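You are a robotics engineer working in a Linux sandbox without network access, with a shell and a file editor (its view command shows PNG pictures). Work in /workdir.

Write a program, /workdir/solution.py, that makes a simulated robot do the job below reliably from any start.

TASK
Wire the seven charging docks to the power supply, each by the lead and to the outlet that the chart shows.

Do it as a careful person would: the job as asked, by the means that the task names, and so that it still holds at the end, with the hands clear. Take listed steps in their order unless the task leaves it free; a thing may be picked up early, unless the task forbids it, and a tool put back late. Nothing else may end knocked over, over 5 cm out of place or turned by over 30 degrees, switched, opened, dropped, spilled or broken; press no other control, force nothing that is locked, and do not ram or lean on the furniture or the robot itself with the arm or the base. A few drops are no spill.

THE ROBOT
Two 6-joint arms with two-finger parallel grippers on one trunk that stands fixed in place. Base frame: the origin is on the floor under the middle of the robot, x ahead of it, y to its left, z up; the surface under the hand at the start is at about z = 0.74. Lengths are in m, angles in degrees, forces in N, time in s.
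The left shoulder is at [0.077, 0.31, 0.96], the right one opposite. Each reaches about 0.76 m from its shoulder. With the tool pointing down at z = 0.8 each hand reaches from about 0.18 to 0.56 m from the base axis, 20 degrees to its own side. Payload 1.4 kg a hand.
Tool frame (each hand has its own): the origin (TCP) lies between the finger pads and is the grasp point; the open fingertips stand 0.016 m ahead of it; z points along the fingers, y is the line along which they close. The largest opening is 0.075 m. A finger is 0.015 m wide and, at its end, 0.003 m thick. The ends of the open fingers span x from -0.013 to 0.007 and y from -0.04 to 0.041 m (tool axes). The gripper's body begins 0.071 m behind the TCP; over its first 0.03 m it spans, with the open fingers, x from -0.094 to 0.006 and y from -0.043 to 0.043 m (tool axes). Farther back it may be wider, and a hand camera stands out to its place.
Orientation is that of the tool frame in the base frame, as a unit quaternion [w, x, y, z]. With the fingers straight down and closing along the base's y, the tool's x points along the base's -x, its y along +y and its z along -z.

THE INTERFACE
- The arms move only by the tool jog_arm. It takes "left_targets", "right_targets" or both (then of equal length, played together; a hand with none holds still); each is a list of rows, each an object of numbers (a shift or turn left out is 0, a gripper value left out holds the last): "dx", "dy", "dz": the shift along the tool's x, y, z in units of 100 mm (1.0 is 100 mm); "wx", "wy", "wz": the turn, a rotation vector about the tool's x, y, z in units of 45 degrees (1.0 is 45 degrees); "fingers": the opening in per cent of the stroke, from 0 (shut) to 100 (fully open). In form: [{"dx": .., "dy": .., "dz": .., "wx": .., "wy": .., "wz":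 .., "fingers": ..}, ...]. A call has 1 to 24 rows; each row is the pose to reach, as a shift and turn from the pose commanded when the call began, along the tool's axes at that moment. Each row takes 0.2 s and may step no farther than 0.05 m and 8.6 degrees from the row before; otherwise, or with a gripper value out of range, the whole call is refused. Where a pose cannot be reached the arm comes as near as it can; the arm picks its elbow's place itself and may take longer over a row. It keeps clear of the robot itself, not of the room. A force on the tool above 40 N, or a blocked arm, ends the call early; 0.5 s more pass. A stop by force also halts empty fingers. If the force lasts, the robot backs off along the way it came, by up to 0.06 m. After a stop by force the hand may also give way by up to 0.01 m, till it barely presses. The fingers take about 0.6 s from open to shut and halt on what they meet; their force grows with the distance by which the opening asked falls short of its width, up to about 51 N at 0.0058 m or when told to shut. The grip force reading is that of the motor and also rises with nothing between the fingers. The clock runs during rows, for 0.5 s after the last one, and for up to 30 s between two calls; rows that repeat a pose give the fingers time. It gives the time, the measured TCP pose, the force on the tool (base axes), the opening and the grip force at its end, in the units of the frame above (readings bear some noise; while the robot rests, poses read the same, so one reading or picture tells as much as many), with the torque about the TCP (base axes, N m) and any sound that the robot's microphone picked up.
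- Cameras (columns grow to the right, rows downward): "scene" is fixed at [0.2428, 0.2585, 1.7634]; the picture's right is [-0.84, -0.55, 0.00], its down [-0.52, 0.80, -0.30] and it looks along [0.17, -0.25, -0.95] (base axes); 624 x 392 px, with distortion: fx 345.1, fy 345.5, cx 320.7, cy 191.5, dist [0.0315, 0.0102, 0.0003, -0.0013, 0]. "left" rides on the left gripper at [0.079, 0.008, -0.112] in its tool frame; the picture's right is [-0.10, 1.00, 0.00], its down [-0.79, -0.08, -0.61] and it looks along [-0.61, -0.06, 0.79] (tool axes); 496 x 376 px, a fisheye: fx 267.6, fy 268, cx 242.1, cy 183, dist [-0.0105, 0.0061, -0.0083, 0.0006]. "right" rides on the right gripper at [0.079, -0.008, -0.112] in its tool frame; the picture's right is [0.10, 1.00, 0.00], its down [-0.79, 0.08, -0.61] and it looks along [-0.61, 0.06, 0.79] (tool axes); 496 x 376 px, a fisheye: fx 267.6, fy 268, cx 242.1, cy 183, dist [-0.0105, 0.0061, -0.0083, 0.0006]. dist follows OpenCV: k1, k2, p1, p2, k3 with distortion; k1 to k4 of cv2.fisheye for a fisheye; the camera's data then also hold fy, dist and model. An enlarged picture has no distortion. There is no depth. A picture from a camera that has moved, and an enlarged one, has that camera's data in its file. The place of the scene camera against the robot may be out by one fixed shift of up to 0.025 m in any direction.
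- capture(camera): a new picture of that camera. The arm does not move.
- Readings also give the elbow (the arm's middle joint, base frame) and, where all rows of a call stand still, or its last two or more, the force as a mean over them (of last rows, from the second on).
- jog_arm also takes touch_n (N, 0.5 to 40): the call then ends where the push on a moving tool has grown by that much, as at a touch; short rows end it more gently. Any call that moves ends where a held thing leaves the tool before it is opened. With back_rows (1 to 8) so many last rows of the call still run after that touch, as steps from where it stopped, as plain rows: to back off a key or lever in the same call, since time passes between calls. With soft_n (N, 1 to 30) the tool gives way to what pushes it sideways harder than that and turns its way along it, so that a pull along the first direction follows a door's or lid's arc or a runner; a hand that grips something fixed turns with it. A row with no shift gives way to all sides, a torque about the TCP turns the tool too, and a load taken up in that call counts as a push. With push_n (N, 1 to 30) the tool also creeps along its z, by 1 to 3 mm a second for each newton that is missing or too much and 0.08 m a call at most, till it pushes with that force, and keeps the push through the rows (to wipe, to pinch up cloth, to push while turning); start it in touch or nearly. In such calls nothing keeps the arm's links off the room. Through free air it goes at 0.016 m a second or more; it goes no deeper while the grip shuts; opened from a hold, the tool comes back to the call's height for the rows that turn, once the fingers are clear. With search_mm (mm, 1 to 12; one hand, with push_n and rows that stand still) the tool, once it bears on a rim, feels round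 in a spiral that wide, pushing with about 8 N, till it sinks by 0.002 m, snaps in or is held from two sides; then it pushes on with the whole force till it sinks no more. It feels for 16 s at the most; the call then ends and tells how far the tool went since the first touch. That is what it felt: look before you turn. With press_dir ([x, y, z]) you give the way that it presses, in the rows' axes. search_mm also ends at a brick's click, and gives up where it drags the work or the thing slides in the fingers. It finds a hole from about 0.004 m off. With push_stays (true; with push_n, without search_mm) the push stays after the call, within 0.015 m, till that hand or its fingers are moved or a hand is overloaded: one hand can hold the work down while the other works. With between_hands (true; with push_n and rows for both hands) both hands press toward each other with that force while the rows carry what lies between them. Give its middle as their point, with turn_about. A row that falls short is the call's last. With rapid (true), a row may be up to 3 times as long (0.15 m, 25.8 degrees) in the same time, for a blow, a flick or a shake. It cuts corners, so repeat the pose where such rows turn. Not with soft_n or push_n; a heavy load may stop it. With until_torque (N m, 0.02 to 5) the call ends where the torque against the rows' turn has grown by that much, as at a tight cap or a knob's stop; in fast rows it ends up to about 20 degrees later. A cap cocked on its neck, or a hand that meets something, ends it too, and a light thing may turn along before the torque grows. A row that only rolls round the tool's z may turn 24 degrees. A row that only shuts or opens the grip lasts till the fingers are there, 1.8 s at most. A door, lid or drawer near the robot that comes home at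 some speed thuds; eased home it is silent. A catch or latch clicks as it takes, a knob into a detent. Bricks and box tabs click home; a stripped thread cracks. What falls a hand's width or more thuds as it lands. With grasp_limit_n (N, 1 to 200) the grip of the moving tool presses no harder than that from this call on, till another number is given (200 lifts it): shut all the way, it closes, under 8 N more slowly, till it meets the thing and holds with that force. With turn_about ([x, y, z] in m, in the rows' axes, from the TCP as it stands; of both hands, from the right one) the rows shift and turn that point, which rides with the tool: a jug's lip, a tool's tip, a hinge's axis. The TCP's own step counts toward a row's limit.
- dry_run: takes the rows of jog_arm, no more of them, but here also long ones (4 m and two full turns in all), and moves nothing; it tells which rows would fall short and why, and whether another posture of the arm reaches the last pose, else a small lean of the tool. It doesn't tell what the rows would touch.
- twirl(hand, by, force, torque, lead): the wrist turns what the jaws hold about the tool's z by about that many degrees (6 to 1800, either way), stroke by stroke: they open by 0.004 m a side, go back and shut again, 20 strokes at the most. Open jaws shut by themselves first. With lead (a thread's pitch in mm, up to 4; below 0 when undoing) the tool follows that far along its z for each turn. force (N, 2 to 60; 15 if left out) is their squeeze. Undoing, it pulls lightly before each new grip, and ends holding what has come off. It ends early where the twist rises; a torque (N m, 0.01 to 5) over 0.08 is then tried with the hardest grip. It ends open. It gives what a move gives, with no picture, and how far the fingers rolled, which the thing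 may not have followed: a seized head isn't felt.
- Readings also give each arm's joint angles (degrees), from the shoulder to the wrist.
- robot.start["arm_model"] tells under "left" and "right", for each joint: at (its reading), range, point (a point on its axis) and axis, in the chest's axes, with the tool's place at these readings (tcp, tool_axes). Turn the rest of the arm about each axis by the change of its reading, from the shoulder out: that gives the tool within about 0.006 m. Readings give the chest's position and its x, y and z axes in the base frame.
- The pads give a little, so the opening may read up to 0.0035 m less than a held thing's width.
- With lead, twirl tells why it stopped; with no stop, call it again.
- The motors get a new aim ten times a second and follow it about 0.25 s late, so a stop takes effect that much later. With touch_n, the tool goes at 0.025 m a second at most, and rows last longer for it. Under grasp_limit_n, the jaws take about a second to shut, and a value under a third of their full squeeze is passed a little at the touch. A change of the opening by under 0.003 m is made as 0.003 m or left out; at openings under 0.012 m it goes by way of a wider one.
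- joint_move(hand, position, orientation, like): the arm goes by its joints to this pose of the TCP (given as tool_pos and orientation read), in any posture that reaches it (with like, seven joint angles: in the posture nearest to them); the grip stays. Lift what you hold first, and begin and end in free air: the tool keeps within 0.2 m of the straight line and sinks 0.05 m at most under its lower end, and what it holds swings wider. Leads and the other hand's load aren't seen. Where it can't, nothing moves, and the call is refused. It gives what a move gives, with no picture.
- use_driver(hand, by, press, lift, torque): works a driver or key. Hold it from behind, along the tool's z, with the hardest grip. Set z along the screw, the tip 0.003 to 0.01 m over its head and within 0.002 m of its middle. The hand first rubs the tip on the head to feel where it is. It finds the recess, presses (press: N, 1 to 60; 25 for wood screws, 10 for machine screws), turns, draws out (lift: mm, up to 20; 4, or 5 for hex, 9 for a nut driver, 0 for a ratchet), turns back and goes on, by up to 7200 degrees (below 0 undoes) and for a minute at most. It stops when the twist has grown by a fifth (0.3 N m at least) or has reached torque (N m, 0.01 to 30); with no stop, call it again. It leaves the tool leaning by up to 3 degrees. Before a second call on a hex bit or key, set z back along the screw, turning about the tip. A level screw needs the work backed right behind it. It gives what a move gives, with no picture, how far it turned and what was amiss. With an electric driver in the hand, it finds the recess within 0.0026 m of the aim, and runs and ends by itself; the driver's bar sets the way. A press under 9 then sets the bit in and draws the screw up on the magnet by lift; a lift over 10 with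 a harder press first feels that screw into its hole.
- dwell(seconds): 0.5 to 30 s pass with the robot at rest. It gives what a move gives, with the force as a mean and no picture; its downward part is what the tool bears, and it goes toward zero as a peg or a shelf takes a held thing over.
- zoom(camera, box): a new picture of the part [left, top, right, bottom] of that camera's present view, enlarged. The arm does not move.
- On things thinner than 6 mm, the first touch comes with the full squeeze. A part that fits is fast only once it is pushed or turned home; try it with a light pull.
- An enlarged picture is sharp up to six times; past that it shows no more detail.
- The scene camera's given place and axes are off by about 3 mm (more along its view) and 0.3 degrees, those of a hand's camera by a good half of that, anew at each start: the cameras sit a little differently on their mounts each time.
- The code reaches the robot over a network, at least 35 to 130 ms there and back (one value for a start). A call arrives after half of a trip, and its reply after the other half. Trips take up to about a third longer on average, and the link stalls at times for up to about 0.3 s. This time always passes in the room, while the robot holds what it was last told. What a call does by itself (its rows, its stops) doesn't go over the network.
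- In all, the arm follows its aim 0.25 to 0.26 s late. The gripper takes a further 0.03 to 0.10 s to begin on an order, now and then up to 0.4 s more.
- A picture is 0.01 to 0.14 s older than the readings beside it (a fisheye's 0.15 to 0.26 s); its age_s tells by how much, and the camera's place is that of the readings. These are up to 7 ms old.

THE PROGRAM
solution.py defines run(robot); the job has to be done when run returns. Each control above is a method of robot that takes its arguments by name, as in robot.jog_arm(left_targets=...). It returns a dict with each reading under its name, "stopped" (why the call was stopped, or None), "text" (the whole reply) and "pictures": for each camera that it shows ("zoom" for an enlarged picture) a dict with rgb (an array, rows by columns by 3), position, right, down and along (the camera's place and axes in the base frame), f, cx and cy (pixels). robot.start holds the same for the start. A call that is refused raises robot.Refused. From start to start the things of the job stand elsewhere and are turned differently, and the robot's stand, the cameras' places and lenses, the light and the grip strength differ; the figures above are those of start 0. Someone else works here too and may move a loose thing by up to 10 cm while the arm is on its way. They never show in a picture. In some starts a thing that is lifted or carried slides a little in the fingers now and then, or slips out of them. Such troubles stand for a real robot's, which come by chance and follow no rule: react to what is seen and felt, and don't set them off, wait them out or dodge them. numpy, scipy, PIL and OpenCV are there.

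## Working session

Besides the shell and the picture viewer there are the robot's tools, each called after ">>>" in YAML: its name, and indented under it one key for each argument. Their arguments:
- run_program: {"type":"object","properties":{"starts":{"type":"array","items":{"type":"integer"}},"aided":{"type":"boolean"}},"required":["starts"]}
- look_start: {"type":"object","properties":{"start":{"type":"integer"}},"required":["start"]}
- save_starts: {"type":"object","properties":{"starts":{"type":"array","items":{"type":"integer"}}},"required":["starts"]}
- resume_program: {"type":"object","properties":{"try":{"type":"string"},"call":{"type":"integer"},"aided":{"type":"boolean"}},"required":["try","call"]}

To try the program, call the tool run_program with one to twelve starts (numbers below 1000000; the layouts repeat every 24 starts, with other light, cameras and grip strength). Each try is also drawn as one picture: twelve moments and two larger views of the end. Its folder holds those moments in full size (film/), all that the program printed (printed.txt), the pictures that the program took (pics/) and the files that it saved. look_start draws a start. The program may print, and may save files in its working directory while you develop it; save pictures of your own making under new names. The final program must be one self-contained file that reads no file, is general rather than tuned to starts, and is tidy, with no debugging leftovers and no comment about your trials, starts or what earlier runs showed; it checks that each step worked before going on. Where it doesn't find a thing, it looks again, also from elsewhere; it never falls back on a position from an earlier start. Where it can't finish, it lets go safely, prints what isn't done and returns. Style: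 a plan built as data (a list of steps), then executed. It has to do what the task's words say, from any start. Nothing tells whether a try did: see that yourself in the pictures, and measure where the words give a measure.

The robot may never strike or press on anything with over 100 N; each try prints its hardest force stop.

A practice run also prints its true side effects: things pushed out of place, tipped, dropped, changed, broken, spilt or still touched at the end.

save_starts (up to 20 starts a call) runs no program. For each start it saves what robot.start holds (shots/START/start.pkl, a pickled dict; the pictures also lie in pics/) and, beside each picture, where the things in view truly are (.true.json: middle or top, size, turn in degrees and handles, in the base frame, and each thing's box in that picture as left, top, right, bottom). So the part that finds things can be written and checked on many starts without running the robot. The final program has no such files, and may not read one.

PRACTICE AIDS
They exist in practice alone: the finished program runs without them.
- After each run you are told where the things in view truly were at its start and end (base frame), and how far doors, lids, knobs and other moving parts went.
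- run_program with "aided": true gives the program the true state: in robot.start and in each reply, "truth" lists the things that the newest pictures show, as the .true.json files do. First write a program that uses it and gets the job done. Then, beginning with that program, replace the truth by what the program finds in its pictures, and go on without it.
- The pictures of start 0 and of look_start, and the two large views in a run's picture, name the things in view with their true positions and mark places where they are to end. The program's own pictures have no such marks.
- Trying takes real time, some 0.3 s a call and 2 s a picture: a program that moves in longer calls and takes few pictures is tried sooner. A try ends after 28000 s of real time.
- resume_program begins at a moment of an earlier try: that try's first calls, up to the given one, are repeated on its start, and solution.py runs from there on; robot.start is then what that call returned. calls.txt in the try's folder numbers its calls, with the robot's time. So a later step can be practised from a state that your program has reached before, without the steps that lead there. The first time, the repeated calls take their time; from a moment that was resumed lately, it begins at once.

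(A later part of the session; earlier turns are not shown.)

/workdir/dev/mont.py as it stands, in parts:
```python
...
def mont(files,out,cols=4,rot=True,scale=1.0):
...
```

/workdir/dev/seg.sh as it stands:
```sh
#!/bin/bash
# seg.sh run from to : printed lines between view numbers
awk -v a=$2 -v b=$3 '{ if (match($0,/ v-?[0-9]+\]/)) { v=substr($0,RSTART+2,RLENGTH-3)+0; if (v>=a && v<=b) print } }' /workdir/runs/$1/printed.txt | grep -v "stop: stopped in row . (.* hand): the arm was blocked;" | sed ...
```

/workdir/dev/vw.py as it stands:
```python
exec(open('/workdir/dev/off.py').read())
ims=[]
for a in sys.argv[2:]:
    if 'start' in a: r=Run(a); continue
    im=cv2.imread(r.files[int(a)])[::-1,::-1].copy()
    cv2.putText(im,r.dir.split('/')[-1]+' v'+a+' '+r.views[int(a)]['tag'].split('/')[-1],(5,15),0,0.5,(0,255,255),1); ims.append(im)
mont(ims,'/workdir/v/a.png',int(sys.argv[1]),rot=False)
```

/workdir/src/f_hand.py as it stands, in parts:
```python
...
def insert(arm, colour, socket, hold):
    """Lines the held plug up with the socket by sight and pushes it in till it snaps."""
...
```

View /workdir/v/a.png

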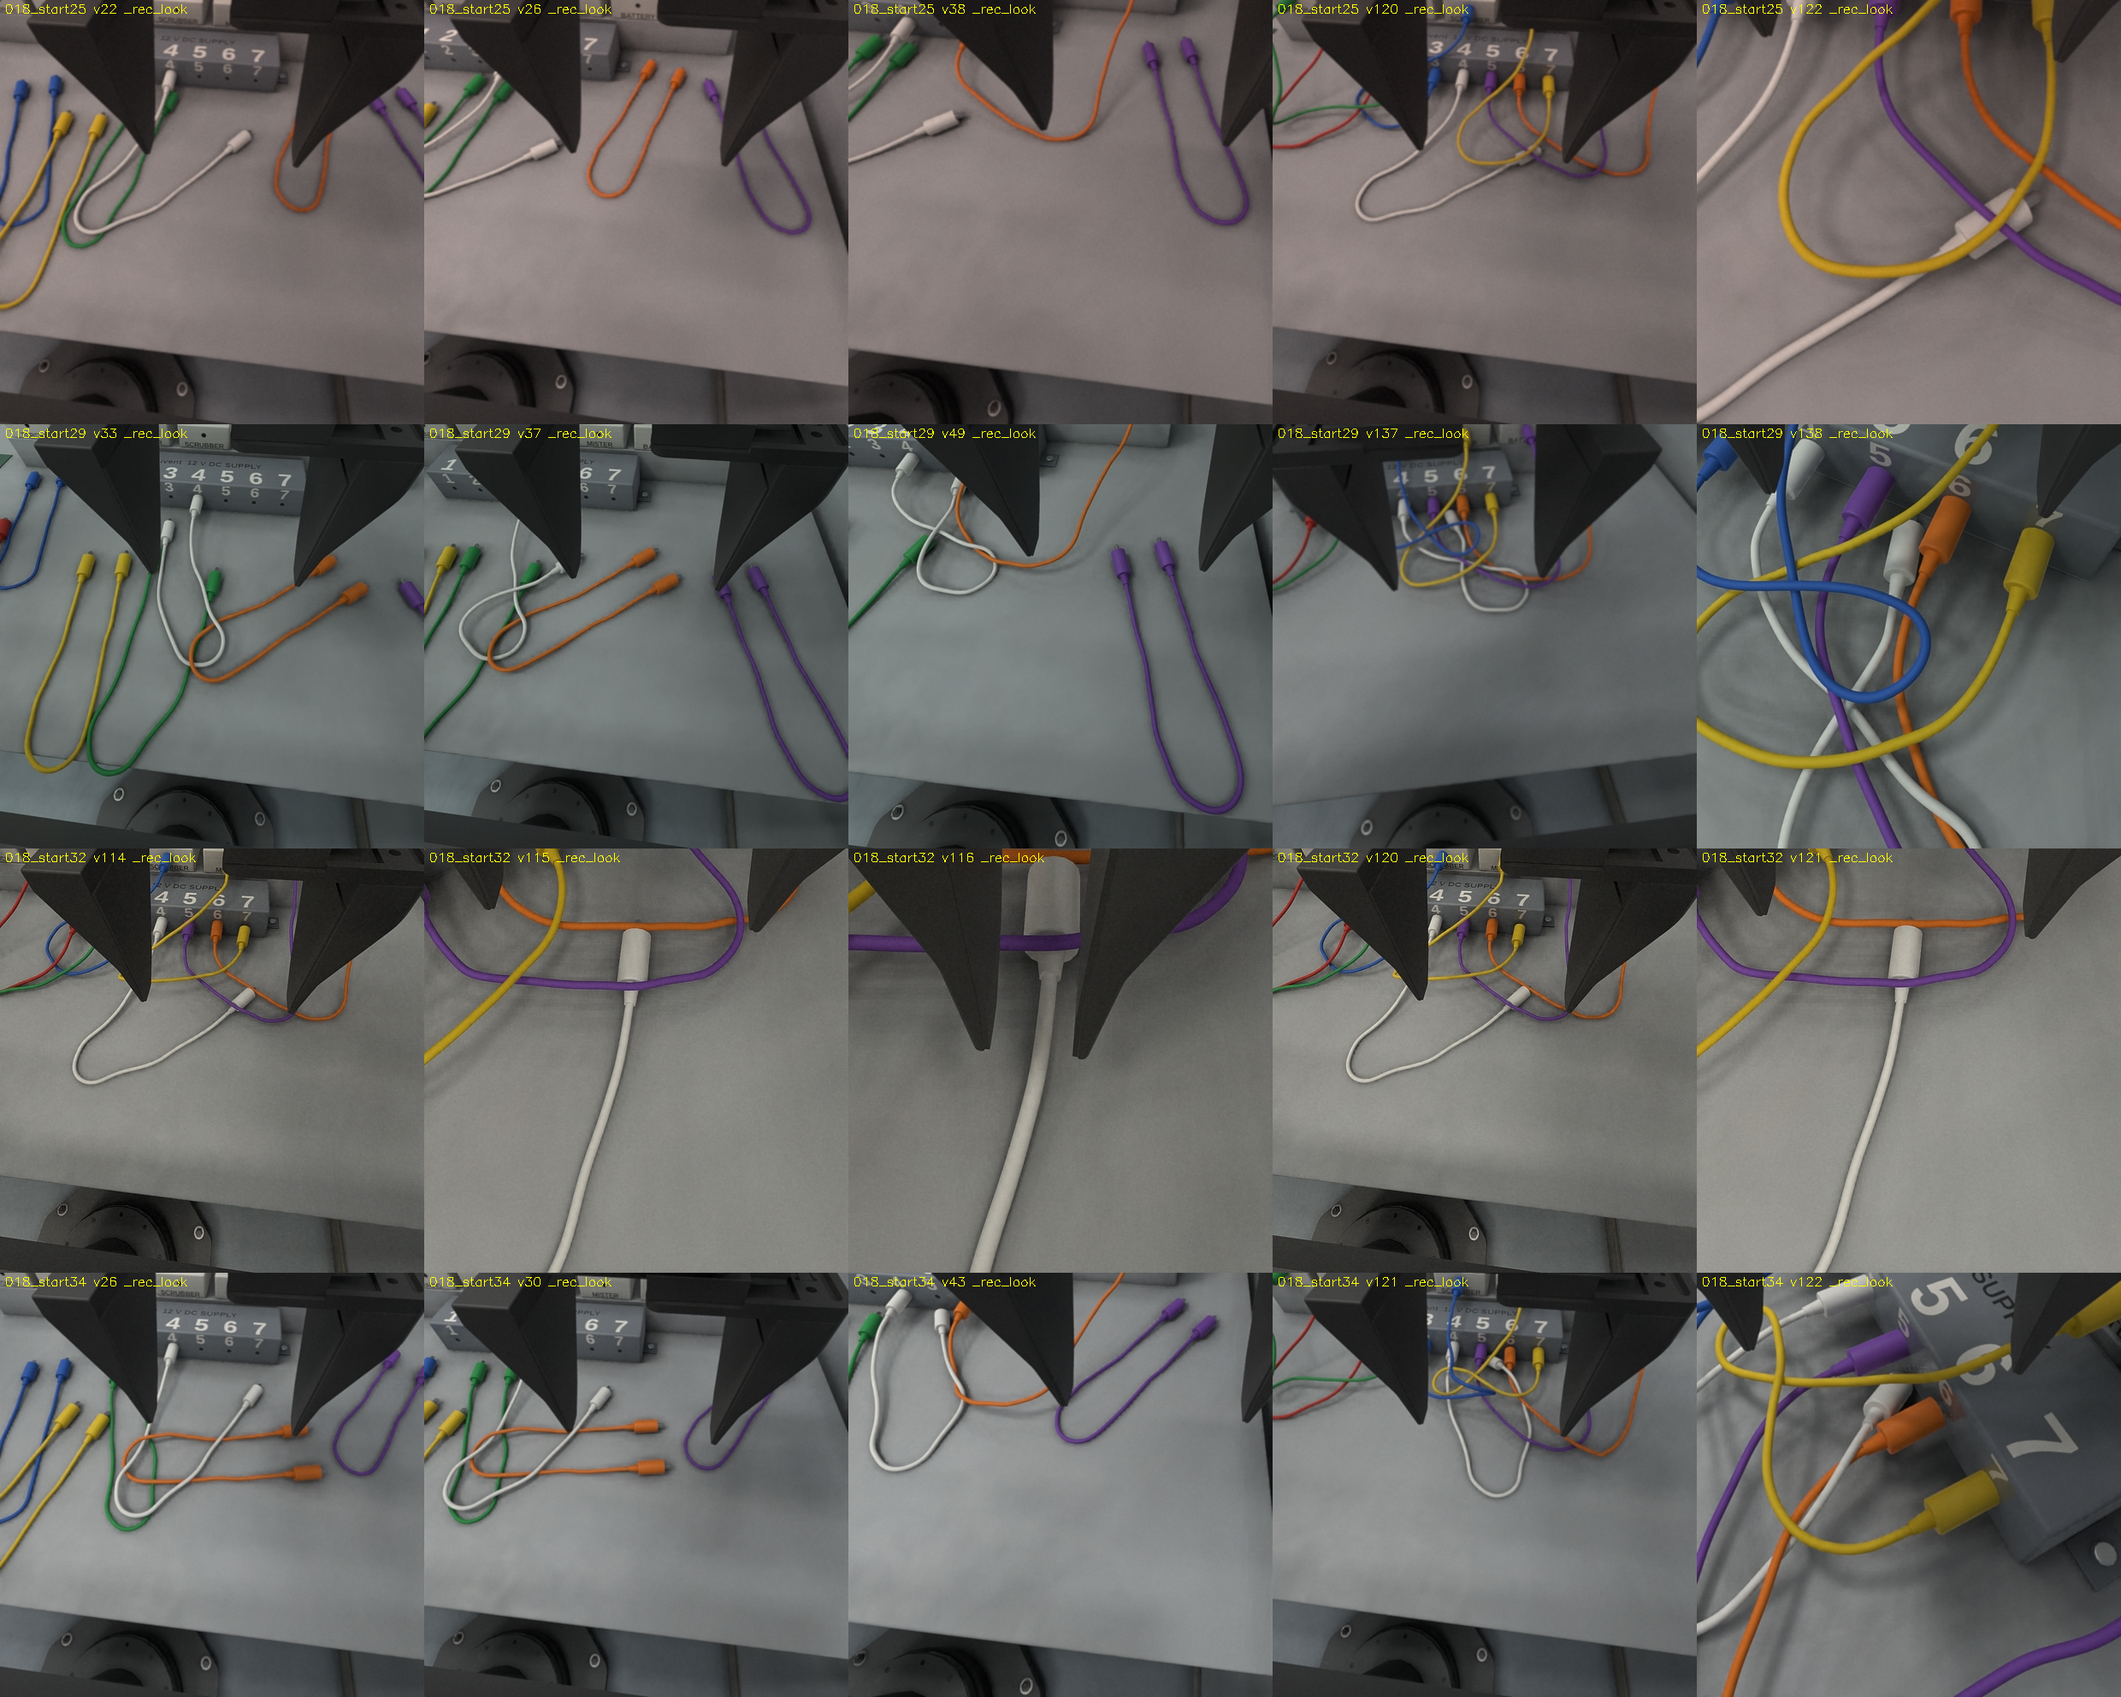

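```bash
cd /workdir; dev/sum.sh 014 | cut -c1-900; dev/sum.sh 015 | cut -c1-900; dev/sum.sh 016 | cut -c1-900; sed -n '/^def make_plan/,/^def run/p' src_old16/g_job.py; sed -n '/^def make_plan/,/^def run/p' src_old14/*job*.py
```

```text
## 014_start0 MODE R
 set_aside:yellow -0.15@19+put o7@25. o2@32. set_aside:green 0.1@38+put o4@43. o3@50. scrubber@56. room:o1@62+put o1@67. radio@74. torch@80[v83 fingers missed green] torch@83[v85 green is no longer where it was] torch@85+put[v92 fingers missed green] torch@92[v95 fingers missed green]
  not done: connect torch dock - the fingers missed the green plug scanner@96. o5@104. battery@111. o6@118. pager@124.. mister@131. check_all:@137 torch@141[v144 fingers missed green] torch@148[v151 fingers missed green] torch@155+put[v161 green is no longer where it was] reseat:o1 np.float6@165 torch@166+put.[v176 these may not be right: outlet 1, torch ]
  not done: check_all - these may not be right: outlet 1, torch dock
## 014_start13 MODE P
 set_aside:yellow -0.15@19+put o7@25. o1@32.. radio@41+put. o2@51[v54 fingers missed green] o2@54+put[v58 green lead is snagged] o2@58[v60 green is no longer where it was] o2@60[v62 green is no longer where it was]
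  not done: connect outlet 2 - the green plug is no longer where it was torch@63[v66 fingers missed green] torch@66. o4@72. scanner@80......[v93 white does not go into scanner dock] scanner@93[v95 white is no longer where it was] scanner@95[v97 white is no longer where it was] scanner@97[v99 white is no longer where it was]
  not done: connect scanner dock - the white plug is no longer where it was o3@100[v102 blue is no longer where it was] o3@102[v104 blue is no longer where it was] o3@104[v106 blue is no longer where it was] o3@106[v108 blue is no longer where it was]
  not done: connect outlet 3 - the blue plug is no longer where it was scrubber@109.. o6@117. mister@124[v128 right arm does not reach there] mister@128+put+put. o5@144......[v155 purple does not go into outlet 5] o5@155......[v166 purple does not go into outlet 5] o5@166[v169 fingers missed purple] o5@169.[v178 purple slipped out of fingers]
  not done: connect outlet 5 - the purple plug slipped out of the fingers battery@179. pager@185+put. check_all:@195 o2@199[v201 green is no longer where it was] o3@201[v202 blue cannot be looked at] o5@202......[v213 purple does not go into outlet 5] scanner@213[v224 no loose white is in sight] scrubber@224[v227 right arm does not reach there] o2@231[v232 no hand can get at green] o3@232[v235 right arm does not reach there] o5@235......[v246 purple does not go into outlet 5] scanner@246[v257 no loose white is in sight] scrubber@257[v260 right arm does not reach there] o2@264[v265 no hand can get at green] o3@265[v268 right arm does not reach there] o5@268. scanner@274[v285 no loose white is in sight] scrubber@285. o1@295[v304 red is no longer where it was] o2@304......[v316 green does not go into outlet 2] o3@316[v327 no loose blue is in sight] scanner@327[v328 no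 hand can get at white]
  not done: check_all - these may not be right: outlet 1, outlet 2, outlet 3, scanner dock
## 014_start16 MODE P
 set_aside:yellow -0.15@19+put o7@25. o1@32. radio@39. o2@46. torch@53. o4@59. scanner@66. o3@72. scrubber@78. o6@85. mister@91. o5@97. battery@104. pager@110.. check_all:@117
## 014_start2 MODE P
 set_aside:yellow -0.15@19+put o7@25. o1@32. radio@39. o2@46. torch@52. o4@58. scanner@66[v71 fingers missed white] scanner@71[v74 fingers missed white] scanner@74[v85 no loose white is in sight] scanner@85[v96 no loose white is in sight]
  not done: connect scanner dock - no loose white plug is in sight o3@96[v99 fingers missed blue] o3@99[v102 fingers missed blue] o3@102[v105 fingers missed blue] o3@105[v108 fingers missed blue]
  not done: connect outlet 3 - the fingers missed the blue plug scrubber@108. o6@115. mister@122[v124 yellow is no longer where it was] mister@124[v126 yellow is no longer where it was] mister@126.. o5@135. battery@142. pager@148. check_all:@154 o3@158[v167 blue is no longer where it was] scanner@167[v171 white sits badly in fingers] o3@175[v179 blue is no longer where it was] scanner@179[v180 no hand can get at white] o3@184[v188 blue is no longer where it was] scanner@188[v199 no loose white is in sight] o3@203[v212 blue is no longer where it was] scanner@212[v223 no loose white is in sight][v223 these may not be right: outlet 3, scanne]
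  not done: check_all - these may not be right: outlet 3, scanner dock
## 014_start21 MODE R
 set_aside:yellow -0.15@19+put room:o7@24+put o7@29. o2@36. set_aside:green 0.1@42+put o4@48. o3@55. scrubber@62. room:o1@68+put o1@73. radio@80. torch@86. scanner@92......[v104 white does not go into scanner dock] scanner@104[v107 fingers missed white] scanner@107[v110 white is no longer where it was] scanner@110[v112 white is no longer where it was]
  not done: connect scanner dock - the white plug is no longer where it was room:o5@112+put o5@117. battery@124. o6@131+put. pager@141. mister@147. check_all:@153 scanner@157[v159 white is no longer where it was][v159 right arm does not reach there]
  not done: check_all - the right arm does not reach there[v159 right arm does not reach there][v159 right arm does not reach there][v159 right arm does not reach there][v159 right arm does not reach there]
  not done: finish - the right arm does not reach there
## 014_start22 MODE P
 set_aside:yellow -0.15@19+put room:o7@24+put+put o7@33. o1@40. radio@47. o2@54. torch@61. o4@67. scanner@74[v82 white is no longer where it was] scanner@82[v93 no loose white is in sight] scanner@93[v104 no loose white is in sight] scanner@104[v115 white is no longer where it was]
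  not done: connect scanner dock - the white plug is no longer where it was o3@115. scrubber@121[v122 no hand can get at blue] scrubber@122[v123 no hand can get at blue] scrubber@123[v124 no hand can get at blue] scrubber@124[v125 no hand can get at blue]
  not done: connect scrubber dock - no hand can get at the blue plug o6@126. mister@132. o5@139. battery@146. pager@152. check_all:@158 scanner@162[v173 no loose white is in sight] scrubber@173[v177 no hand can get at blue] scanner@181[v192 no loose white is in sight] scrubber@192[v193 no hand can get at blue] scanner@197[v208 no loose white is in sight] scrubber@208[v209 no hand can get at blue] scanner@213[v224 no loose white is in sight] scrubber@224[v225 no hand can get at blue][v225 these may not be right: scanner dock, sc]
  not done: check_all - these may not be right: scanner dock, scrubber dock
## 014_start6 MODE R
 set_aside:yellow -0.15@19+put o7@25. o2@31. set_aside:green 0.1@37+put o4@42[v45 fingers missed white] o4@45[v48 fingers missed white] o4@48. o3@55. scrubber@62. room:o1@68+put o1@73. radio@80. torch@86. scanner@92. o5@100. battery@107. o6@114[v117 fingers missed orange] o6@117[v120 fingers missed orange] o6@120[v123 fingers missed orange] o6@123+put+put.. pager@139. mister@145. check_all:@151 scrubber@155[v166 no loose blue is in sight] scrubber@170[v174 no hand can get at blue] scrubber@178[v189 no loose blue is in sight] scrubber@193[v204 no loose blue is in sight][v204 these may not be right: scrubber dock]
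  not done: check_all - these may not be right: scrubber dock
## 014_start7 MODE R
 set_aside:yellow -0.15@19+put o7@25. o2@32. set_aside:green 0.1@38+put o4@43[v46 fingers missed white] o4@46. o3@53. scrubber@59. room:o1@65+put o1@70. radio@77. torch@83. scanner@89[v94 fingers missed white] scanner@94[v95 white cannot be looked at] scanner@95[v96 white cannot be looked at] scanner@96[v97 white cannot be looked at]
  not done: connect scanner dock - the white plug cannot be looked at o5@98. battery@105. o6@112. pager@118......[v129 orange does not go into pager dock] pager@129[v132 orange is no longer where it was] pager@132[v134 orange is no longer where it was] pager@134[v136 orange is no longer where it was]
  not done: connect pager dock - the orange plug is no longer where it was mister@137. check_all:@143 scanner@147[v148 white cannot be looked at] pager@148[v151 fingers missed orange] scanner@155[v156 white cannot be looked at] pager@156+put+put[v164 orange lead is snagged] reseat:o5 np.float6@168 scanner@169[v170 white cannot be looked at] pager@170. scanner@180[v181 white cannot be looked at][v181 these may not be right: scanner dock]
  not done: check_all - these may not be right: scanner dock
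## 015_start13 MODE P
 o7@19. o1@26[v27 red cannot be looked at] o1@27[v28 red cannot be looked at]
  not done: connect outlet 1 - the red plug cannot be looked at radio@28[v29 red cannot be looked at] radio@29[v30 red cannot be looked at]
  not done: connect radio dock - the red plug cannot be looked at o2@30. torch@37+put. o4@48. scanner@55..[v62 right arm does not reach there] scanner@62[v62 right arm does not reach there]
  not done: connect scanner dock - the right arm does not reach there o3@62. scrubber@69.
## 015_start2 MODE P
 o7@19. o1@26. radio@33. o2@40.. torch@48. o4@55. scanner@62. o3@69[v73 fingers missed blue] o3@73[v76 fingers missed blue]
  not done: connect outlet 3 - the fingers missed the blue plug scrubber@76[v79 fingers missed blue] scrubber@79[v82 fingers missed blue]
  not done: connect scrubber dock - the fingers missed the blue plug
## 015_start22 MODE P
 o7@19[v22 yellow is no longer where it was] o7@22. o1@29. radio@36. o2@43.... torch@53. o4@60. scanner@67. o3@74. scrubber@81[v85 blue slipped out of fingers] scrubber@85.
## 015_start7 MODE P
 o7@19. o1@26.. radio@34. o2@41.. torch@49.. o4@57. scanner@64. o3@71[v74 fingers missed blue] o3@74[v77 fingers missed blue]
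  not done: connect outlet 3 - the fingers missed the blue plug scrubber@77[v80 fingers missed blue] scrubber@80.
## 016_start13 MODE A
 o1@19+DRAW. radio@25. o2@31+DRAW. torch@37. o4@43[v44 right arm was stopped on its way] o4@44[v45 right arm was stopped on its way] o4@45[v46 right arm was stopped on its way] o4@46[v47 right arm was stopped on its way] o4@47[v48 right arm was stopped on its way]
  not done: connect outlet 4 - the right arm was stopped on its way scanner@48[v49 right arm was stopped on its way] scanner@49[v50 right arm was stopped on its way] scanner@50[v51 right arm was stopped on its way] scanner@51[v51 right arm was stopped on its way] scanner@51[v52 right arm was stopped on its way]
  not done: connect scanner dock - the right arm was stopped on its way o3@52+DRAW[v56 blue lead is snagged] o3@56. scrubber@62+put+tug. o6@75. pager@81. o7@87+put. mister@97+put+tug. o5@110+DRAW. battery@116. check_all:@122 o4@126[v127 right arm was stopped on its way] o4@127[v128 right arm was stopped on its way] scanner@128[v129 right arm was stopped on its way] scanner@129[v130 right arm was stopped on its way] o4@134[v135 right arm was stopped on its way] o4@135[v136 right arm was stopped on its way] scanner@136[v137 right arm was stopped on its way] scanner@137[v138 right arm was stopped on its way] o4@142[v143 right arm was stopped on its way] o4@143+DRAW[v152 right arm was stopped on its way] scanner@152+tug[v155 white cable is no longer where it was] scanner@155+tug[v161 white is no longer where it was][v165 these may not be right: outlet 4, scanne]
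  not done: check_all - these may not be right: outlet 4, scanner dock
## 016_start2 MODE A
 o1@19. radio@25. o2@31. torch@37[v43 green has shifted in fingers] torch@43. o4@49. scanner@55. o3@61+tug. scrubber@70. o6@76+DRAW. pager@82.. o7@89+tug+tug+put+DRAW. mister@105+tug. o5@114+DRAW.. battery@121. check_all:@127
## 016_start22 MODE A
 o1@19+DRAW. radio@25. o2@31. torch@37. o4@43. scanner@49. o3@55+tug+DRAW.. scrubber@65. o6@71+DRAW. pager@77. o7@83+tug+DRAW. mister@92+tug. o5@101. battery@107. check_all:@113
## 016_start7 MODE A
 o1@19. radio@25. o2@31+DRAW. torch@37[v43 green has shifted in fingers] torch@43. o4@49. scanner@55[v59 white sits badly in fingers] scanner@59[v63 white sits badly in fingers] scanner@63+put[v71 white sits badly in fingers] scanner@71. o3@77+DRAW.. scrubber@84. o6@90. pager@96. o7@102+tug+put. mister@115. o5@121. battery@127. check_all:@133
def make_plan():
    """The steps, each as the name of one of Job's methods and its arguments."""
    plan = [("get_bearings", "left"), ("get_bearings", "right")]
    if MODE == "B":
        plan += [("pull_back", "blue"), ("pull_back", "yellow")]
    for outlet, _, dock in sorted(CHART, key=lambda row: (1, 2, 4, 3, 6, 7, 5).index(row[0])):
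        plan += [("connect", f"outlet {outlet}"), ("connect", f"{dock} dock")]
    return plan + [("check_all",), ("finish",)]


def run(robot):
def make_plan():
    """The steps, each as the name of one of Job's methods and its arguments."""
    ends = {colour: (f"outlet {outlet}", f"{dock} dock") for outlet, colour, dock in CHART}
    plan = [("get_bearings", "left"), ("get_bearings", "right")]
    order = {"P": "yellow:a yellow:0 red:0 red:1 green:0 green:1 white:0 white:1 blue:0 blue:1 orange:0 yellow:1 purple:0 purple:1 orange:1",
             "R": "yellow:a yellow:0 green:0 green:a white:0 blue:0 blue:1 red:0 red:1 green:1 white:1 purple:0 purple:1 orange:0 orange:1 yellow:1"}[MODE]
    for colour, end in (word.split(":") for word in order.split()):
        if end == "a":
            plan.append(("set_aside", colour, {"yellow": -150 * MM, "green": 100 * MM}[colour]))
        else:
            plan += [("make_room", ends[colour][int(end)]), ("connect", ends[colour][int(end)])]
    return plan + [("check_all",), ("finish",)]


def run(robot):
```

```bash
cd /workdir; ls shots/0 shots/0/pics; cat dev/mont.py; python3 - <<'E'
import sys; sys.path.insert(0,'dev')
import cv2,glob,numpy as np
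from mont import mont
ims=[]
for s in range(24):
    f=glob.glob(f'shots/{s}/pics/*scene.png')
    im=cv2.imread(f[0])
    M=cv2.getRotationMatrix2D((330,200),-146.8+0,2.0)
    ims.append((s,im))
print(len(ims),ims[0][1].shape)
E
```

```text
shots/0:
pics
start.pkl

shots/0/pics:
000_left.json
000_left.png
000_left.true.json
000_right.json
000_right.png
000_right.true.json
000_scene.json
000_scene.png
000_scene.true.json
import sys,cv2,numpy as np,glob
def mont(files,out,cols=4,rot=True,scale=1.0):
    ims=[]
    for f in files:
        im=cv2.imread(f) if isinstance(f,str) else f
        if rot and im.shape[1]==496: im=im[::-1,::-1].copy()
        if scale!=1: im=cv2.resize(im,None,fx=scale,fy=scale,interpolation=cv2.INTER_AREA)
        if isinstance(f,str): cv2.putText(im,f.split('/')[-1][:-4],(5,15),0,0.5,(0,255,255),1)
        ims.append(im)
    h=max(i.shape[0] for i in ims); w=max(i.shape[1] for i in ims)
    cols=min(cols,len(ims)); rows=(len(ims)+cols-1)//cols
    o=np.zeros((rows*h,cols*w,3),np.uint8)
    for k,i in enumerate(ims): o[k//cols*h:k//cols*h+i.shape[0],k%cols*w:k%cols*w+i.shape[1]]=i
    cv2.imwrite(out,o)
if __name__=='__main__':
    mont(sys.argv[3:],sys.argv[1],int(sys.argv[2]))
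24 (392, 624, 3)
```

```bash
cd /workdir; cat > dev/lay.py <<'E'
import sys; sys.path.insert(0,'/workdir/dev')
import cv2,glob,json,pickle,numpy as np
from mont import mont
ims=[]
for s in range(24):
    st=pickle.load(open(f'/workdir/shots/{s}/start.pkl','rb')); p=st['pictures']['scene']
    R=np.array([p['right'],p['down'],p['along']],float); K=np.array([[p['f'],0,p['cx']],[0,p.get('fy',p['f']),p['cy']],[0,0,1]])
    xs=np.arange(0.62,0.17,-0.0018); ys=np.arange(0.40,-0.58,-0.0018)
    P=np.stack(np.broadcast_arrays(xs[:,None],ys,0.745),-1).reshape(-1,3)
    uv=cv2.projectPoints((P-np.array(p['position']))@R.T,np.zeros(3),np.zeros(3),K,np.array(p['dist'],float))[0].reshape(len(xs),len(ys),2).astype(np.float32)
    im=cv2.remap(np.ascontiguousarray(p['rgb'][:,:,::-1]),uv,None,cv2.INTER_CUBIC); im=np.clip(im*1.25,0,255).astype(np.uint8)
    cv2.putText(im,str(s),(5,20),0,0.7,(0,255,255),2); ims.append(im)
mont(ims,'/workdir/v/a.png',4,rot=False)
E
python3 dev/lay.py
```

```text
(no output)
```

View /workdir/v/a.png

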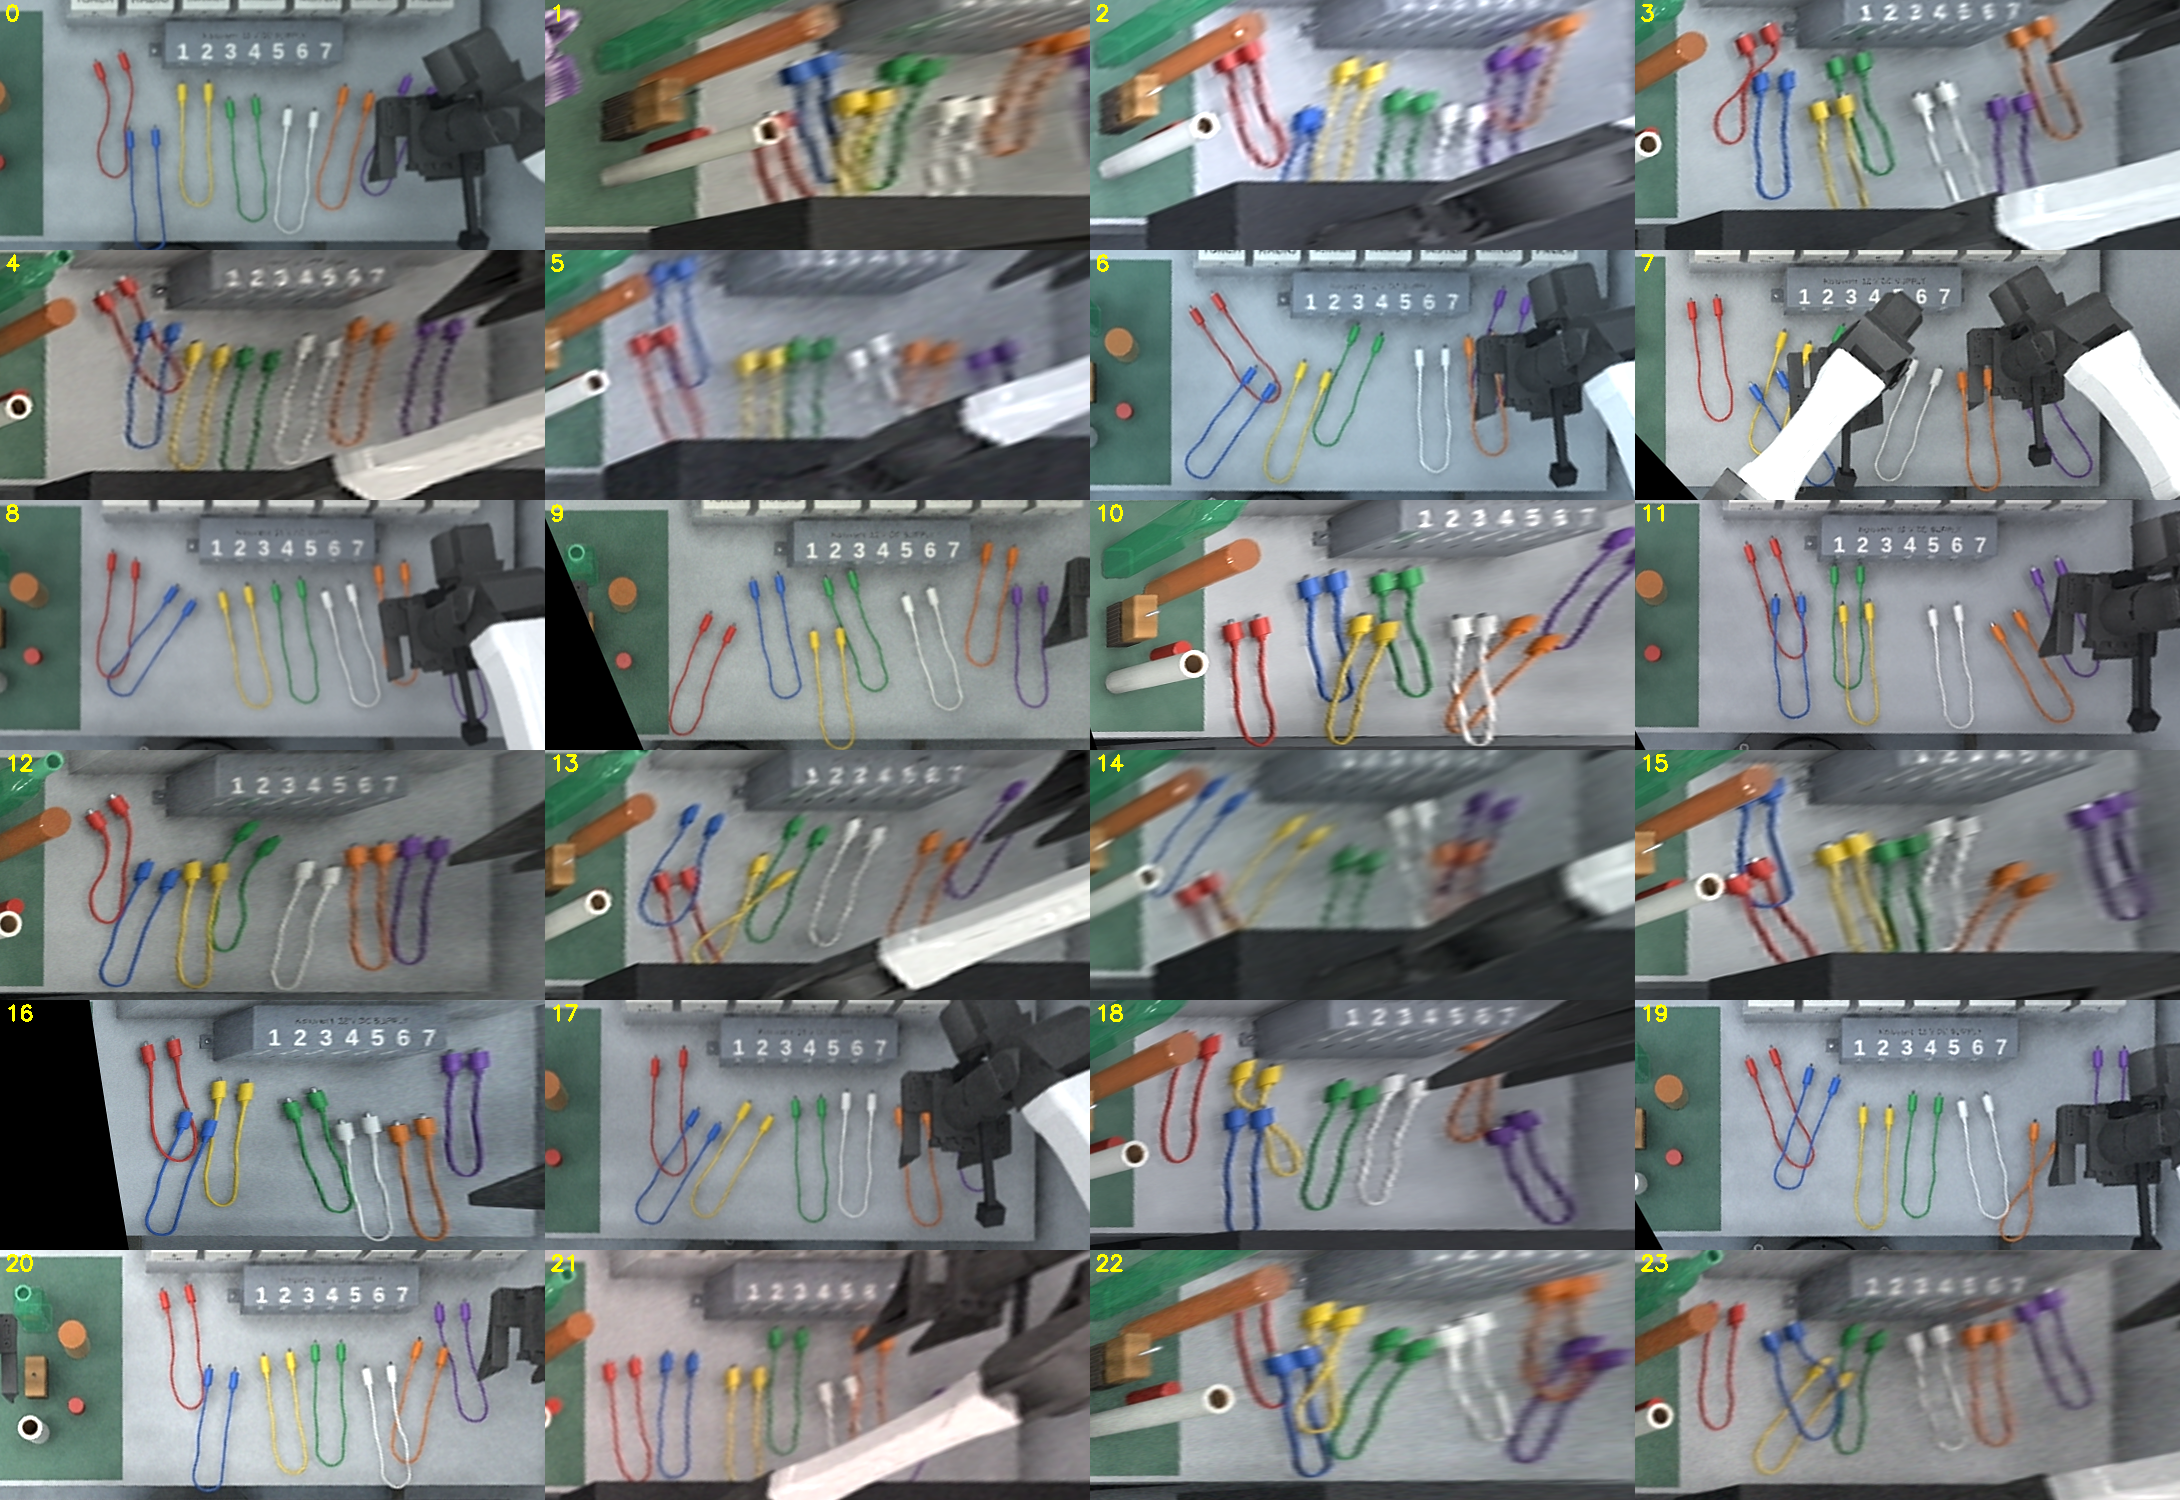

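```bash
cd /workdir; dev/seg.sh 018_start25 93 97 150; echo; dev/seg.sh 018_start25 226 227 420; dev/seg.sh 018_start25 285 286 420; dev/seg.sh 018_start25 330 331 420
```

```text
[c527 v93] survey left 288 red(-148.9 279.8 -19.8 h65.2 p4.2)
[c529 v94] crossing 0
[c529 v94] choice insert left 0.01 (-150.7 282.0 -20.6 h63.8 p-3.8) 1 place (-150.7 282.0 -20.6 h63.8 p-3.8) hold (12.2 0.0 -12.3 h0.0 p-6.0)
[c532 v95] hover (-149.7 287.1 -17.7 h63.6 p0.4) 1.00 (-151.1 284.7 -15.9 h63.4 p-1.4) 1.00 (-154.3 278.8 -11.9 h63.2 p-5.3) 0.63 (-149.9 286.8 -17.4 
[c535 v95] down 2.2 [ 3.62 -4.39 0.66]
[c536 v95] grip 0.0134
[c538 v96] held (17.2 0.2 -12.6 h0.2 p-4.2) 0.61 heel [-14. -0.15 -5.32] expected [-11.26 0. -4.78] w 0.0134
[c538 v96] fit True draped False
[c538 v96] TROUBLE the left arm does not reach there
[c543 v96] ===== connect ('radio dock',)
[c545 v97] shortfalls {'outlet 1': [-0.1], 'radio dock': []} {'radio dock'}

[c918 v226] shortfalls {'battery dock': [0.2, 0.0], 'mister dock': [-0.0, 0.1], 'outlet 1': [-0.1, -0.3], 'outlet 2': [3.5, 1.7], 'outlet 3': [1.2, 0.2], 'outlet 4': [0.2, 0.4], 'outlet 5': [-0.6, -0.3], 'outlet 6': [-0.5, -0.0], 'outlet 7': [-0.1, -0.1], 'pager dock': [0.1], 'radio dock': [-0.1, -0.2], 'scrubber dock': [0.3, 0.8], 'torch dock': [0.1]} {'scanner dock'}
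[c918 v226] ===== reseat ('outlet 2', np.float64(0.0026080447780491914))
[c923 v227] hover (-13.5 80.2 0.7 h0.4 p1.1) 1.00 (-17.4 80.4 3.4 h0.1 p-1.5) 0.98 (-20.9 80.5 11.0 h0.1 p1.5) 0.37
[c925 v227] down 0.7 [-1.09 0.05 0.74]
[c926 v227] grip 0.0136
[c927 v227] push (4, 4) [12.25 0.64 2.06] 0.0136 
[c928 v227] push (8, 11, 11) [14.68 1.74 2.74] 0.0136 
[c929 v227] push (11, 15, 18, 20, 20) [13.35 0.49 1.93] 0.0134 
[c931 v227] push (12, 18, 23, 26, 26) [14.98 1. 2.77] 0.0134 snap
[c935 v227] ===== connect ('scanner dock',)
[c1060 v285] shortfalls {'battery dock': [0.2, -0.1], 'mister dock': [0.0, 0.1], 'outlet 1': [-0.1, -0.1], 'outlet 2': [3.7, 3.4], 'outlet 3': [1.3, 0.1], 'outlet 4': [0.2, 0.5], 'outlet 5': [-0.7, -0.2], 'outlet 6': [-0.5, -0.0], 'outlet 7': [-0.0, -0.1], 'pager dock': [0.2], 'radio dock': [-0.0, -0.2], 'scrubber dock': [0.2, 0.7], 'torch dock': [0.1]} {'scanner dock'}
[c1060 v285] ===== reseat ('outlet 2', np.float64(0.003585923760804924))
[c1065 v286] hover (-14.4 81.3 0.9 h-1.5 p0.7) 1.00 (-18.1 81.5 3.3 h-1.6 p-1.8) 0.98 (-20.7 81.4 11.1 h-1.6 p0.9) 0.29
[c1067 v286] down -1.0 [-0.53 0.12 -1.01]
[c1068 v286] grip 0.0134
[c1069 v286] push (4, 4) [11.06 0.54 1.45] 0.0134 
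[c1070 v286] push (8, 11, 11) [13.9 1.61 2.09] 0.0134 
[c1071 v286] push (11, 15, 18, 20, 20) [12.78 0.39 1.79] 0.0134 
[c1073 v286] push (12, 18, 23, 26, 26) [13.53 0.6 1.91] 0.0134 
[c1075 v286] push (0, 0) [ 6.71 -2.84 1.55] 0.0134 
[c1076 v286] stop: stopped in row 10 (left hand): the arm was blocked; the commanded pose is now the measured one
[c1076 v286] push (10, 18, 24, 28, 31, 31) [15.21 1.5 2.88] 0.0134 
[c1080 v286] ===== connect ('scanner dock',)
[c1187 v330] shortfalls {'battery dock': [0.2, -0.0], 'mister dock': [-0.0, 0.1], 'outlet 1': [-0.1, -0.4], 'outlet 2': [3.8, 2.9], 'outlet 3': [0.7, 0.2], 'outlet 4': [0.4, 0.9], 'outlet 5': [-1.1, -0.3], 'outlet 6': [-0.5, -0.0], 'outlet 7': [-0.0, -0.1], 'pager dock': [0.1], 'radio dock': [0.1, -0.3], 'scrubber dock': [0.0, 0.6], 'torch dock': [0.0]} {'scanner dock'}
[c1187 v330] ===== reseat ('outlet 2', np.float64(0.003366888285437984))
[c1192 v331] hover (-14.4 80.3 0.3 h-0.4 p1.6) 1.00 (-18.7 80.4 3.2 h-0.6 p-1.4) 0.89 (-19.7 80.4 11.1 h-0.9 p0.7) 0.27
[c1194 v331] down 0.4 [-0.84 0.03 0.36]
[c1195 v331] grip 0.0136
[c1196 v331] push (4, 4) [11.74 0.6 1.78] 0.0136 
[c1197 v331] push (8, 11, 11) [14.39 1.63 2.35] 0.0136 
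[c1198 v331] push (11, 15, 18, 20, 20) [13.04 0.64 1.84] 0.0134 
[c1200 v331] push (12, 18, 23, 26, 26) [15.69 1.22 2.87] 0.0134 
[c1202 v331] push (0, 0) [ 7.17 -2.75 1.88] 0.0134 
[c1203 v331] stop: stopped in row 10 (left hand): the force on the tool passed its limit at 40 N (the readings are from after the stop); the commanded pose is now the measured one
[c1203 v331] push (10, 18, 24, 28, 31, 31) [16.99 1.42 3.31] 0.0134 
[c1207 v331] ===== connect ('scanner dock',)
```

```bash
cd /workdir; dev/seg.sh 018_start27 42 59 150 | grep -vE "push|near|poke|socket|held|hover"; echo;  dev/seg.sh 018_start34 49 53 150 | grep -vE "push|near|poke|socket|held|hover"; echo; dev/seg.sh 018_start29 113 131 150 | grep -vE "push|near|poke|socket|held|hover"; python3 dev/vw.py 5 018_start27 43 44 52 53 55 018_start34 50 51 018_start29 114 115 117 120 129 018_start25 226 227 331
```

```text
[c168 v42] survey right -211 purple(-113.6 -187.2 -18.9 h8.6 p-5.5) purple(-109.8 -205.6 -19.2 h15.0 p-6.5)
[c170 v43] crossing 0
[c170 v43] crossing 0
[c170 v43] choice tug right 0.27 (-109.6 -186.8 -18.5 h9.3 p-2.8) 2 place (-153.5 -194.0 -22.7 h7.6 p0.0) hold (5.7 0.0 -9.4 h0.0 p27.0)
[c170 v43] tug purple (-155.0 -160.0 -17.5 h0.0 p0.0)
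[c173 v44] cable 0.0 0.78
[c176 v44] down 3.5 [-0.19 -0.52 3.07]
[c177 v44] grip 0.002
[c178 v44] haul (-182.2 -195.3 -11.1 h7.9 p-29.3) strain 0.1 0.002
[c179 v44] haul (-152.6 -160.9 5.8 h-0.4 p-27.7) strain 0.6 0.002
[c180 v44] haul (-196.0 -158.4 -18.1 h-0.1 p-26.7) strain 0.1 0.002
[c186 v45] survey right -160 purple(-150.2 -158.4 -19.5 h2.6 p-6.3) purple(-121.1 -206.2 -18.5 h2.6 p-1.7)
[c188 v46] crossing 0
[c188 v46] crossing 0
[c188 v46] choice insert right 0.00 (-146.7 -157.2 -20.0 h2.8 p-1.9) 2 place (-146.7 -157.2 -20.0 h2.8 p-1.9) hold (12.0 0.0 -11.0 h0.0 p0.0)
[c194 v47] down 1.4 [2.51 1.22 1.42]
[c195 v47] grip 0.0133
[c197 v48] fit True draped False
[c198 v48] haul (-168.2 -156.7 80.1 h2.5 p0.0) strain 0.2 0.0133
[c199 v48] haul (-131.3 -117.9 79.2 h1.7 p-0.7) strain 0.1 0.0133
[c200 v48] haul (-92.8 -78.9 81.4 h1.0 p-1.0) strain 0.3 0.0133
[c201 v48] haul (-53.8 -41.6 80.5 h0.5 p-1.4) strain 0.3 0.0133
[c202 v48] haul (-52.9 -39.3 40.3 h0.2 p-1.4) strain 0.1 0.0133
[c203 v48] haul (-54.0 -40.2 1.5 h-0.1 p-1.4) strain 0.1 0.0133
[c217 v50] ===== connect ('battery dock',)
[c219 v51] survey right -206 purple(-122.2 -205.7 -18.4 h4.3 p-1.4)
[c221 v52] crossing 15
[c221 v52] choice tug right 0.27 (-116.9 -204.6 -19.4 h4.1 p-0.6) 1 place (-160.6 -201.0 -22.7 h-17.2 p0.0) hold (5.7 0.0 -9.4 h0.0 p27.0)
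[c221 v52] tug purple (-155.0 -240.0 -17.5 h0.0 p0.0)
[c224 v53] cable 0.0 0.68
[c227 v53] down 3.2 [0.59 0.36 3.22]
[c228 v53] grip 0.0
[c228 v53] TROUBLE the fingers missed the purple cable
[c232 v53] ===== connect ('battery dock',)
[c234 v54] survey right -206 purple(-117.9 -218.1 -18.1 h-64.5 p0.8)
[c236 v55] crossing 30
[c236 v55] choice tug right 0.36 (-116.2 -218.9 -20.0 h-64.2 p-1.5) 1 place (-143.2 -166.0 -22.7 h-60.7 p0.0) hold (5.7 0.0 -9.4 h0.0 p27.0)
[c236 v55] tug purple (-155.0 -160.0 -17.5 h-60.0 p0.0)
[c239 v56] cable 0.0 0.72
[c244 v56] down 3.5 [3.29 1.5 3.38]
[c245 v56] grip 0.002
[c246 v56] haul (-152.1 -136.6 -16.1 h-62.0 p-27.8) strain 0.1 0.002
[c247 v56] haul (-180.7 -112.6 -19.1 h-60.0 p-27.0) strain 0.1 0.002
[c253 v57] survey right -160 purple(-155.7 -160.6 -19.3 h-66.6 p1.1)
[c255 v58] crossing 0
[c255 v58] choice insert right 0.00 (-156.9 -159.7 -20.3 h-66.3 p-1.6) 1 place (-156.9 -159.7 -20.3 h-66.3 p-1.6) hold (12.0 0.0 -11.0 h0.0 p0.0)
[c260 v59] down 0.9 [-0.09 0.36 0.86]
[c261 v59] grip 0.0136

[c228 v49] survey right -210 purple(-51.5 -245.6 -19.1 h-37.1 p-7.1)
[c230 v50] crossing 20
[c230 v50] choice tug right 0.29 (-46.9 -246.8 -18.9 h-40.9 p-2.3) 1 place (-95.6 -204.6 -22.7 h-40.9 p0.0) hold (5.7 0.0 -9.4 h0.0 p27.0)
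[c230 v50] tug purple (-155.0 -200.0 -17.5 h-30.0 p0.0)
[c233 v51] cable -0.5 0.69
[c236 v51] down 4.0 [-0.55 -0.91 4.31]
[c237 v51] grip 0.0018
[c238 v51] haul (-117.9 -182.5 -14.6 h-41.4 p-29.3) strain 0.3 0.0018
[c239 v51] haul (-143.8 -192.5 8.8 h-29.2 p-22.8) strain 4.3 0.0018
[c240 v51] haul (-146.6 -186.2 0.7 h-29.1 p-19.0) strain 6.1 0.0018
[c241 v51] TROUBLE the purple lead is snagged
[c246 v51] ===== connect ('battery dock',)
[c248 v52] survey right -205 purple(-74.0 -195.4 -19.1 h-15.9 p-7.6)
[c250 v53] crossing 0
[c250 v53] choice insert right 0.00 (-69.1 -191.9 -19.4 h-18.4 p-3.3) 1 place (-69.1 -191.9 -19.4 h-18.4 p-3.3) hold (12.0 0.0 -11.0 h0.0 p0.0)

[c589 v113] survey left 98 green(-147.1 106.8 -18.3 h11.1 p-5.0) green(-149.1 92.2 -19.0 h10.6 p-6.3)
[c591 v114] crossing 0
[c591 v114] crossing 0
[c591 v114] choice tug left 0.27 (-140.7 106.9 -19.4 h11.4 p-4.7) 2 place (-184.5 99.3 -22.7 h7.9 p0.0) hold (5.7 0.0 -9.4 h0.0 p27.0)
[c591 v114] tug green (-155.0 60.0 -17.5 h30.0 p0.0)
[c594 v115] cable 0.0 0.67
[c597 v115] down 4.3 [ 0.45 -0.02 3.94]
[c598 v115] grip 0.0016
[c599 v115] haul (-152.3 63.5 5.4 h30.0 p-27.2) strain 0.2 0.0016
[c600 v115] haul (-188.7 40.8 -19.1 h30.4 p-26.9) strain 0.2 0.0016
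[c606 v116] survey left 60 green(-153.8 67.4 -19.3 h26.1 p-3.6) green(-138.6 58.7 -18.9 h32.8 p-5.4)
[c608 v117] crossing 0
[c608 v117] crossing 0
[c608 v117] choice insert left 0.30 (-155.6 68.2 -20.1 h29.3 p-3.3) 2 place (-155.6 68.2 -20.1 h29.3 p-3.3) hold (15.0 0.0 -14.5 h0.0 p0.0)
[c615 v118] down 6.6 [ 5.56 -5.54 6.59]
[c616 v118] grip 0.0113
[c616 v118] TROUBLE the fingers missed the green plug
[c620 v118] ===== connect ('outlet 2',)
[c622 v119] survey left 63 green(-153.0 64.9 -19.9 h27.5 p-4.9) green(-136.2 53.8 -19.7 h30.2 p-7.0)
[c624 v120] crossing 0
[c624 v120] crossing 0
[c624 v120] choice tug left 0.35 (-133.5 53.1 -19.4 h32.2 p-3.0) 2 place (-170.8 28.9 -22.7 h33.9 p0.0) hold (5.7 0.0 -9.4 h0.0 p27.0)
[c624 v120] tug green (-155.0 10.0 -17.5 h30.0 p0.0)
[c627 v121] cable 0.0 0.69
[c630 v121] down 4.9 [-0.69 -0.5 4.63]
[c631 v121] grip 0.0015
[c632 v121] haul (-192.7 6.1 -13.0 h34.1 p-27.5) strain 0.4 0.0015
[c633 v121] haul (-188.1 -11.9 -18.8 h29.9 p-26.9) strain 0.4 0.0015
[c639 v122] survey left 37 green(-152.6 9.7 -20.1 h26.8 p-3.6) green(-154.4 62.9 -19.8 h24.6 p-7.0)
[c641 v123] crossing 0
[c641 v123] crossing 0
[c641 v123] choice insert left 0.00 (-152.9 8.0 -20.0 h28.8 p-2.6) 2 place (-152.9 8.0 -20.0 h28.8 p-2.6) hold (12.0 0.0 -11.0 h0.0 p0.0)
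[c650 v124] down 2.2 [0.58 2.09 1.99]
[c651 v124] grip 0.0135
[c653 v125] fit True draped False
[c654 v125] haul (-164.3 3.1 82.0 h28.6 p-0.2) strain 0.2 0.0135
[c655 v125] haul (-111.6 39.9 81.3 h14.3 p-1.1) strain 0.3 0.0135
[c656 v125] haul (-62.2 80.5 78.6 h-0.5 p-2.5) strain 0.4 0.0135
[c657 v125] haul (-60.4 76.2 41.9 h-0.6 p-1.9) strain 0.4 0.0135
[c658 v125] haul (-56.6 80.3 1.5 h-0.4 p-1.7) strain 0.3 0.0135
[c674 v127] ===== connect ('torch dock',)
[c676 v128] survey left 63 green(-74.3 133.6 -18.3 h10.6 p-4.0)
[c678 v129] crossing 10
[c678 v129] choice tug left 0.27 (-69.0 134.2 -19.5 h11.8 p-2.7) 1 place (-112.6 125.1 -22.7 h11.8 p0.0) hold (5.7 0.0 -9.4 h0.0 p27.0)
[c678 v129] tug green (-140.0 120.0 -17.5 h0.0 p0.0)
[c681 v130] cable -0.5 0.74
[c685 v130] down 4.5 [ 3.37 -1.56 4.13]
[c686 v130] grip 0.0016
[c687 v130] haul (-136.9 115.0 -12.5 h12.1 p-28.0) strain 0.2 0.0016
[c688 v130] haul (-181.1 119.8 -18.1 h0.2 p-27.3) strain 0.4 0.0016
[c694 v131] survey left 91 green(-144.5 177.3 -19.7 h52.1 p-5.5)
```

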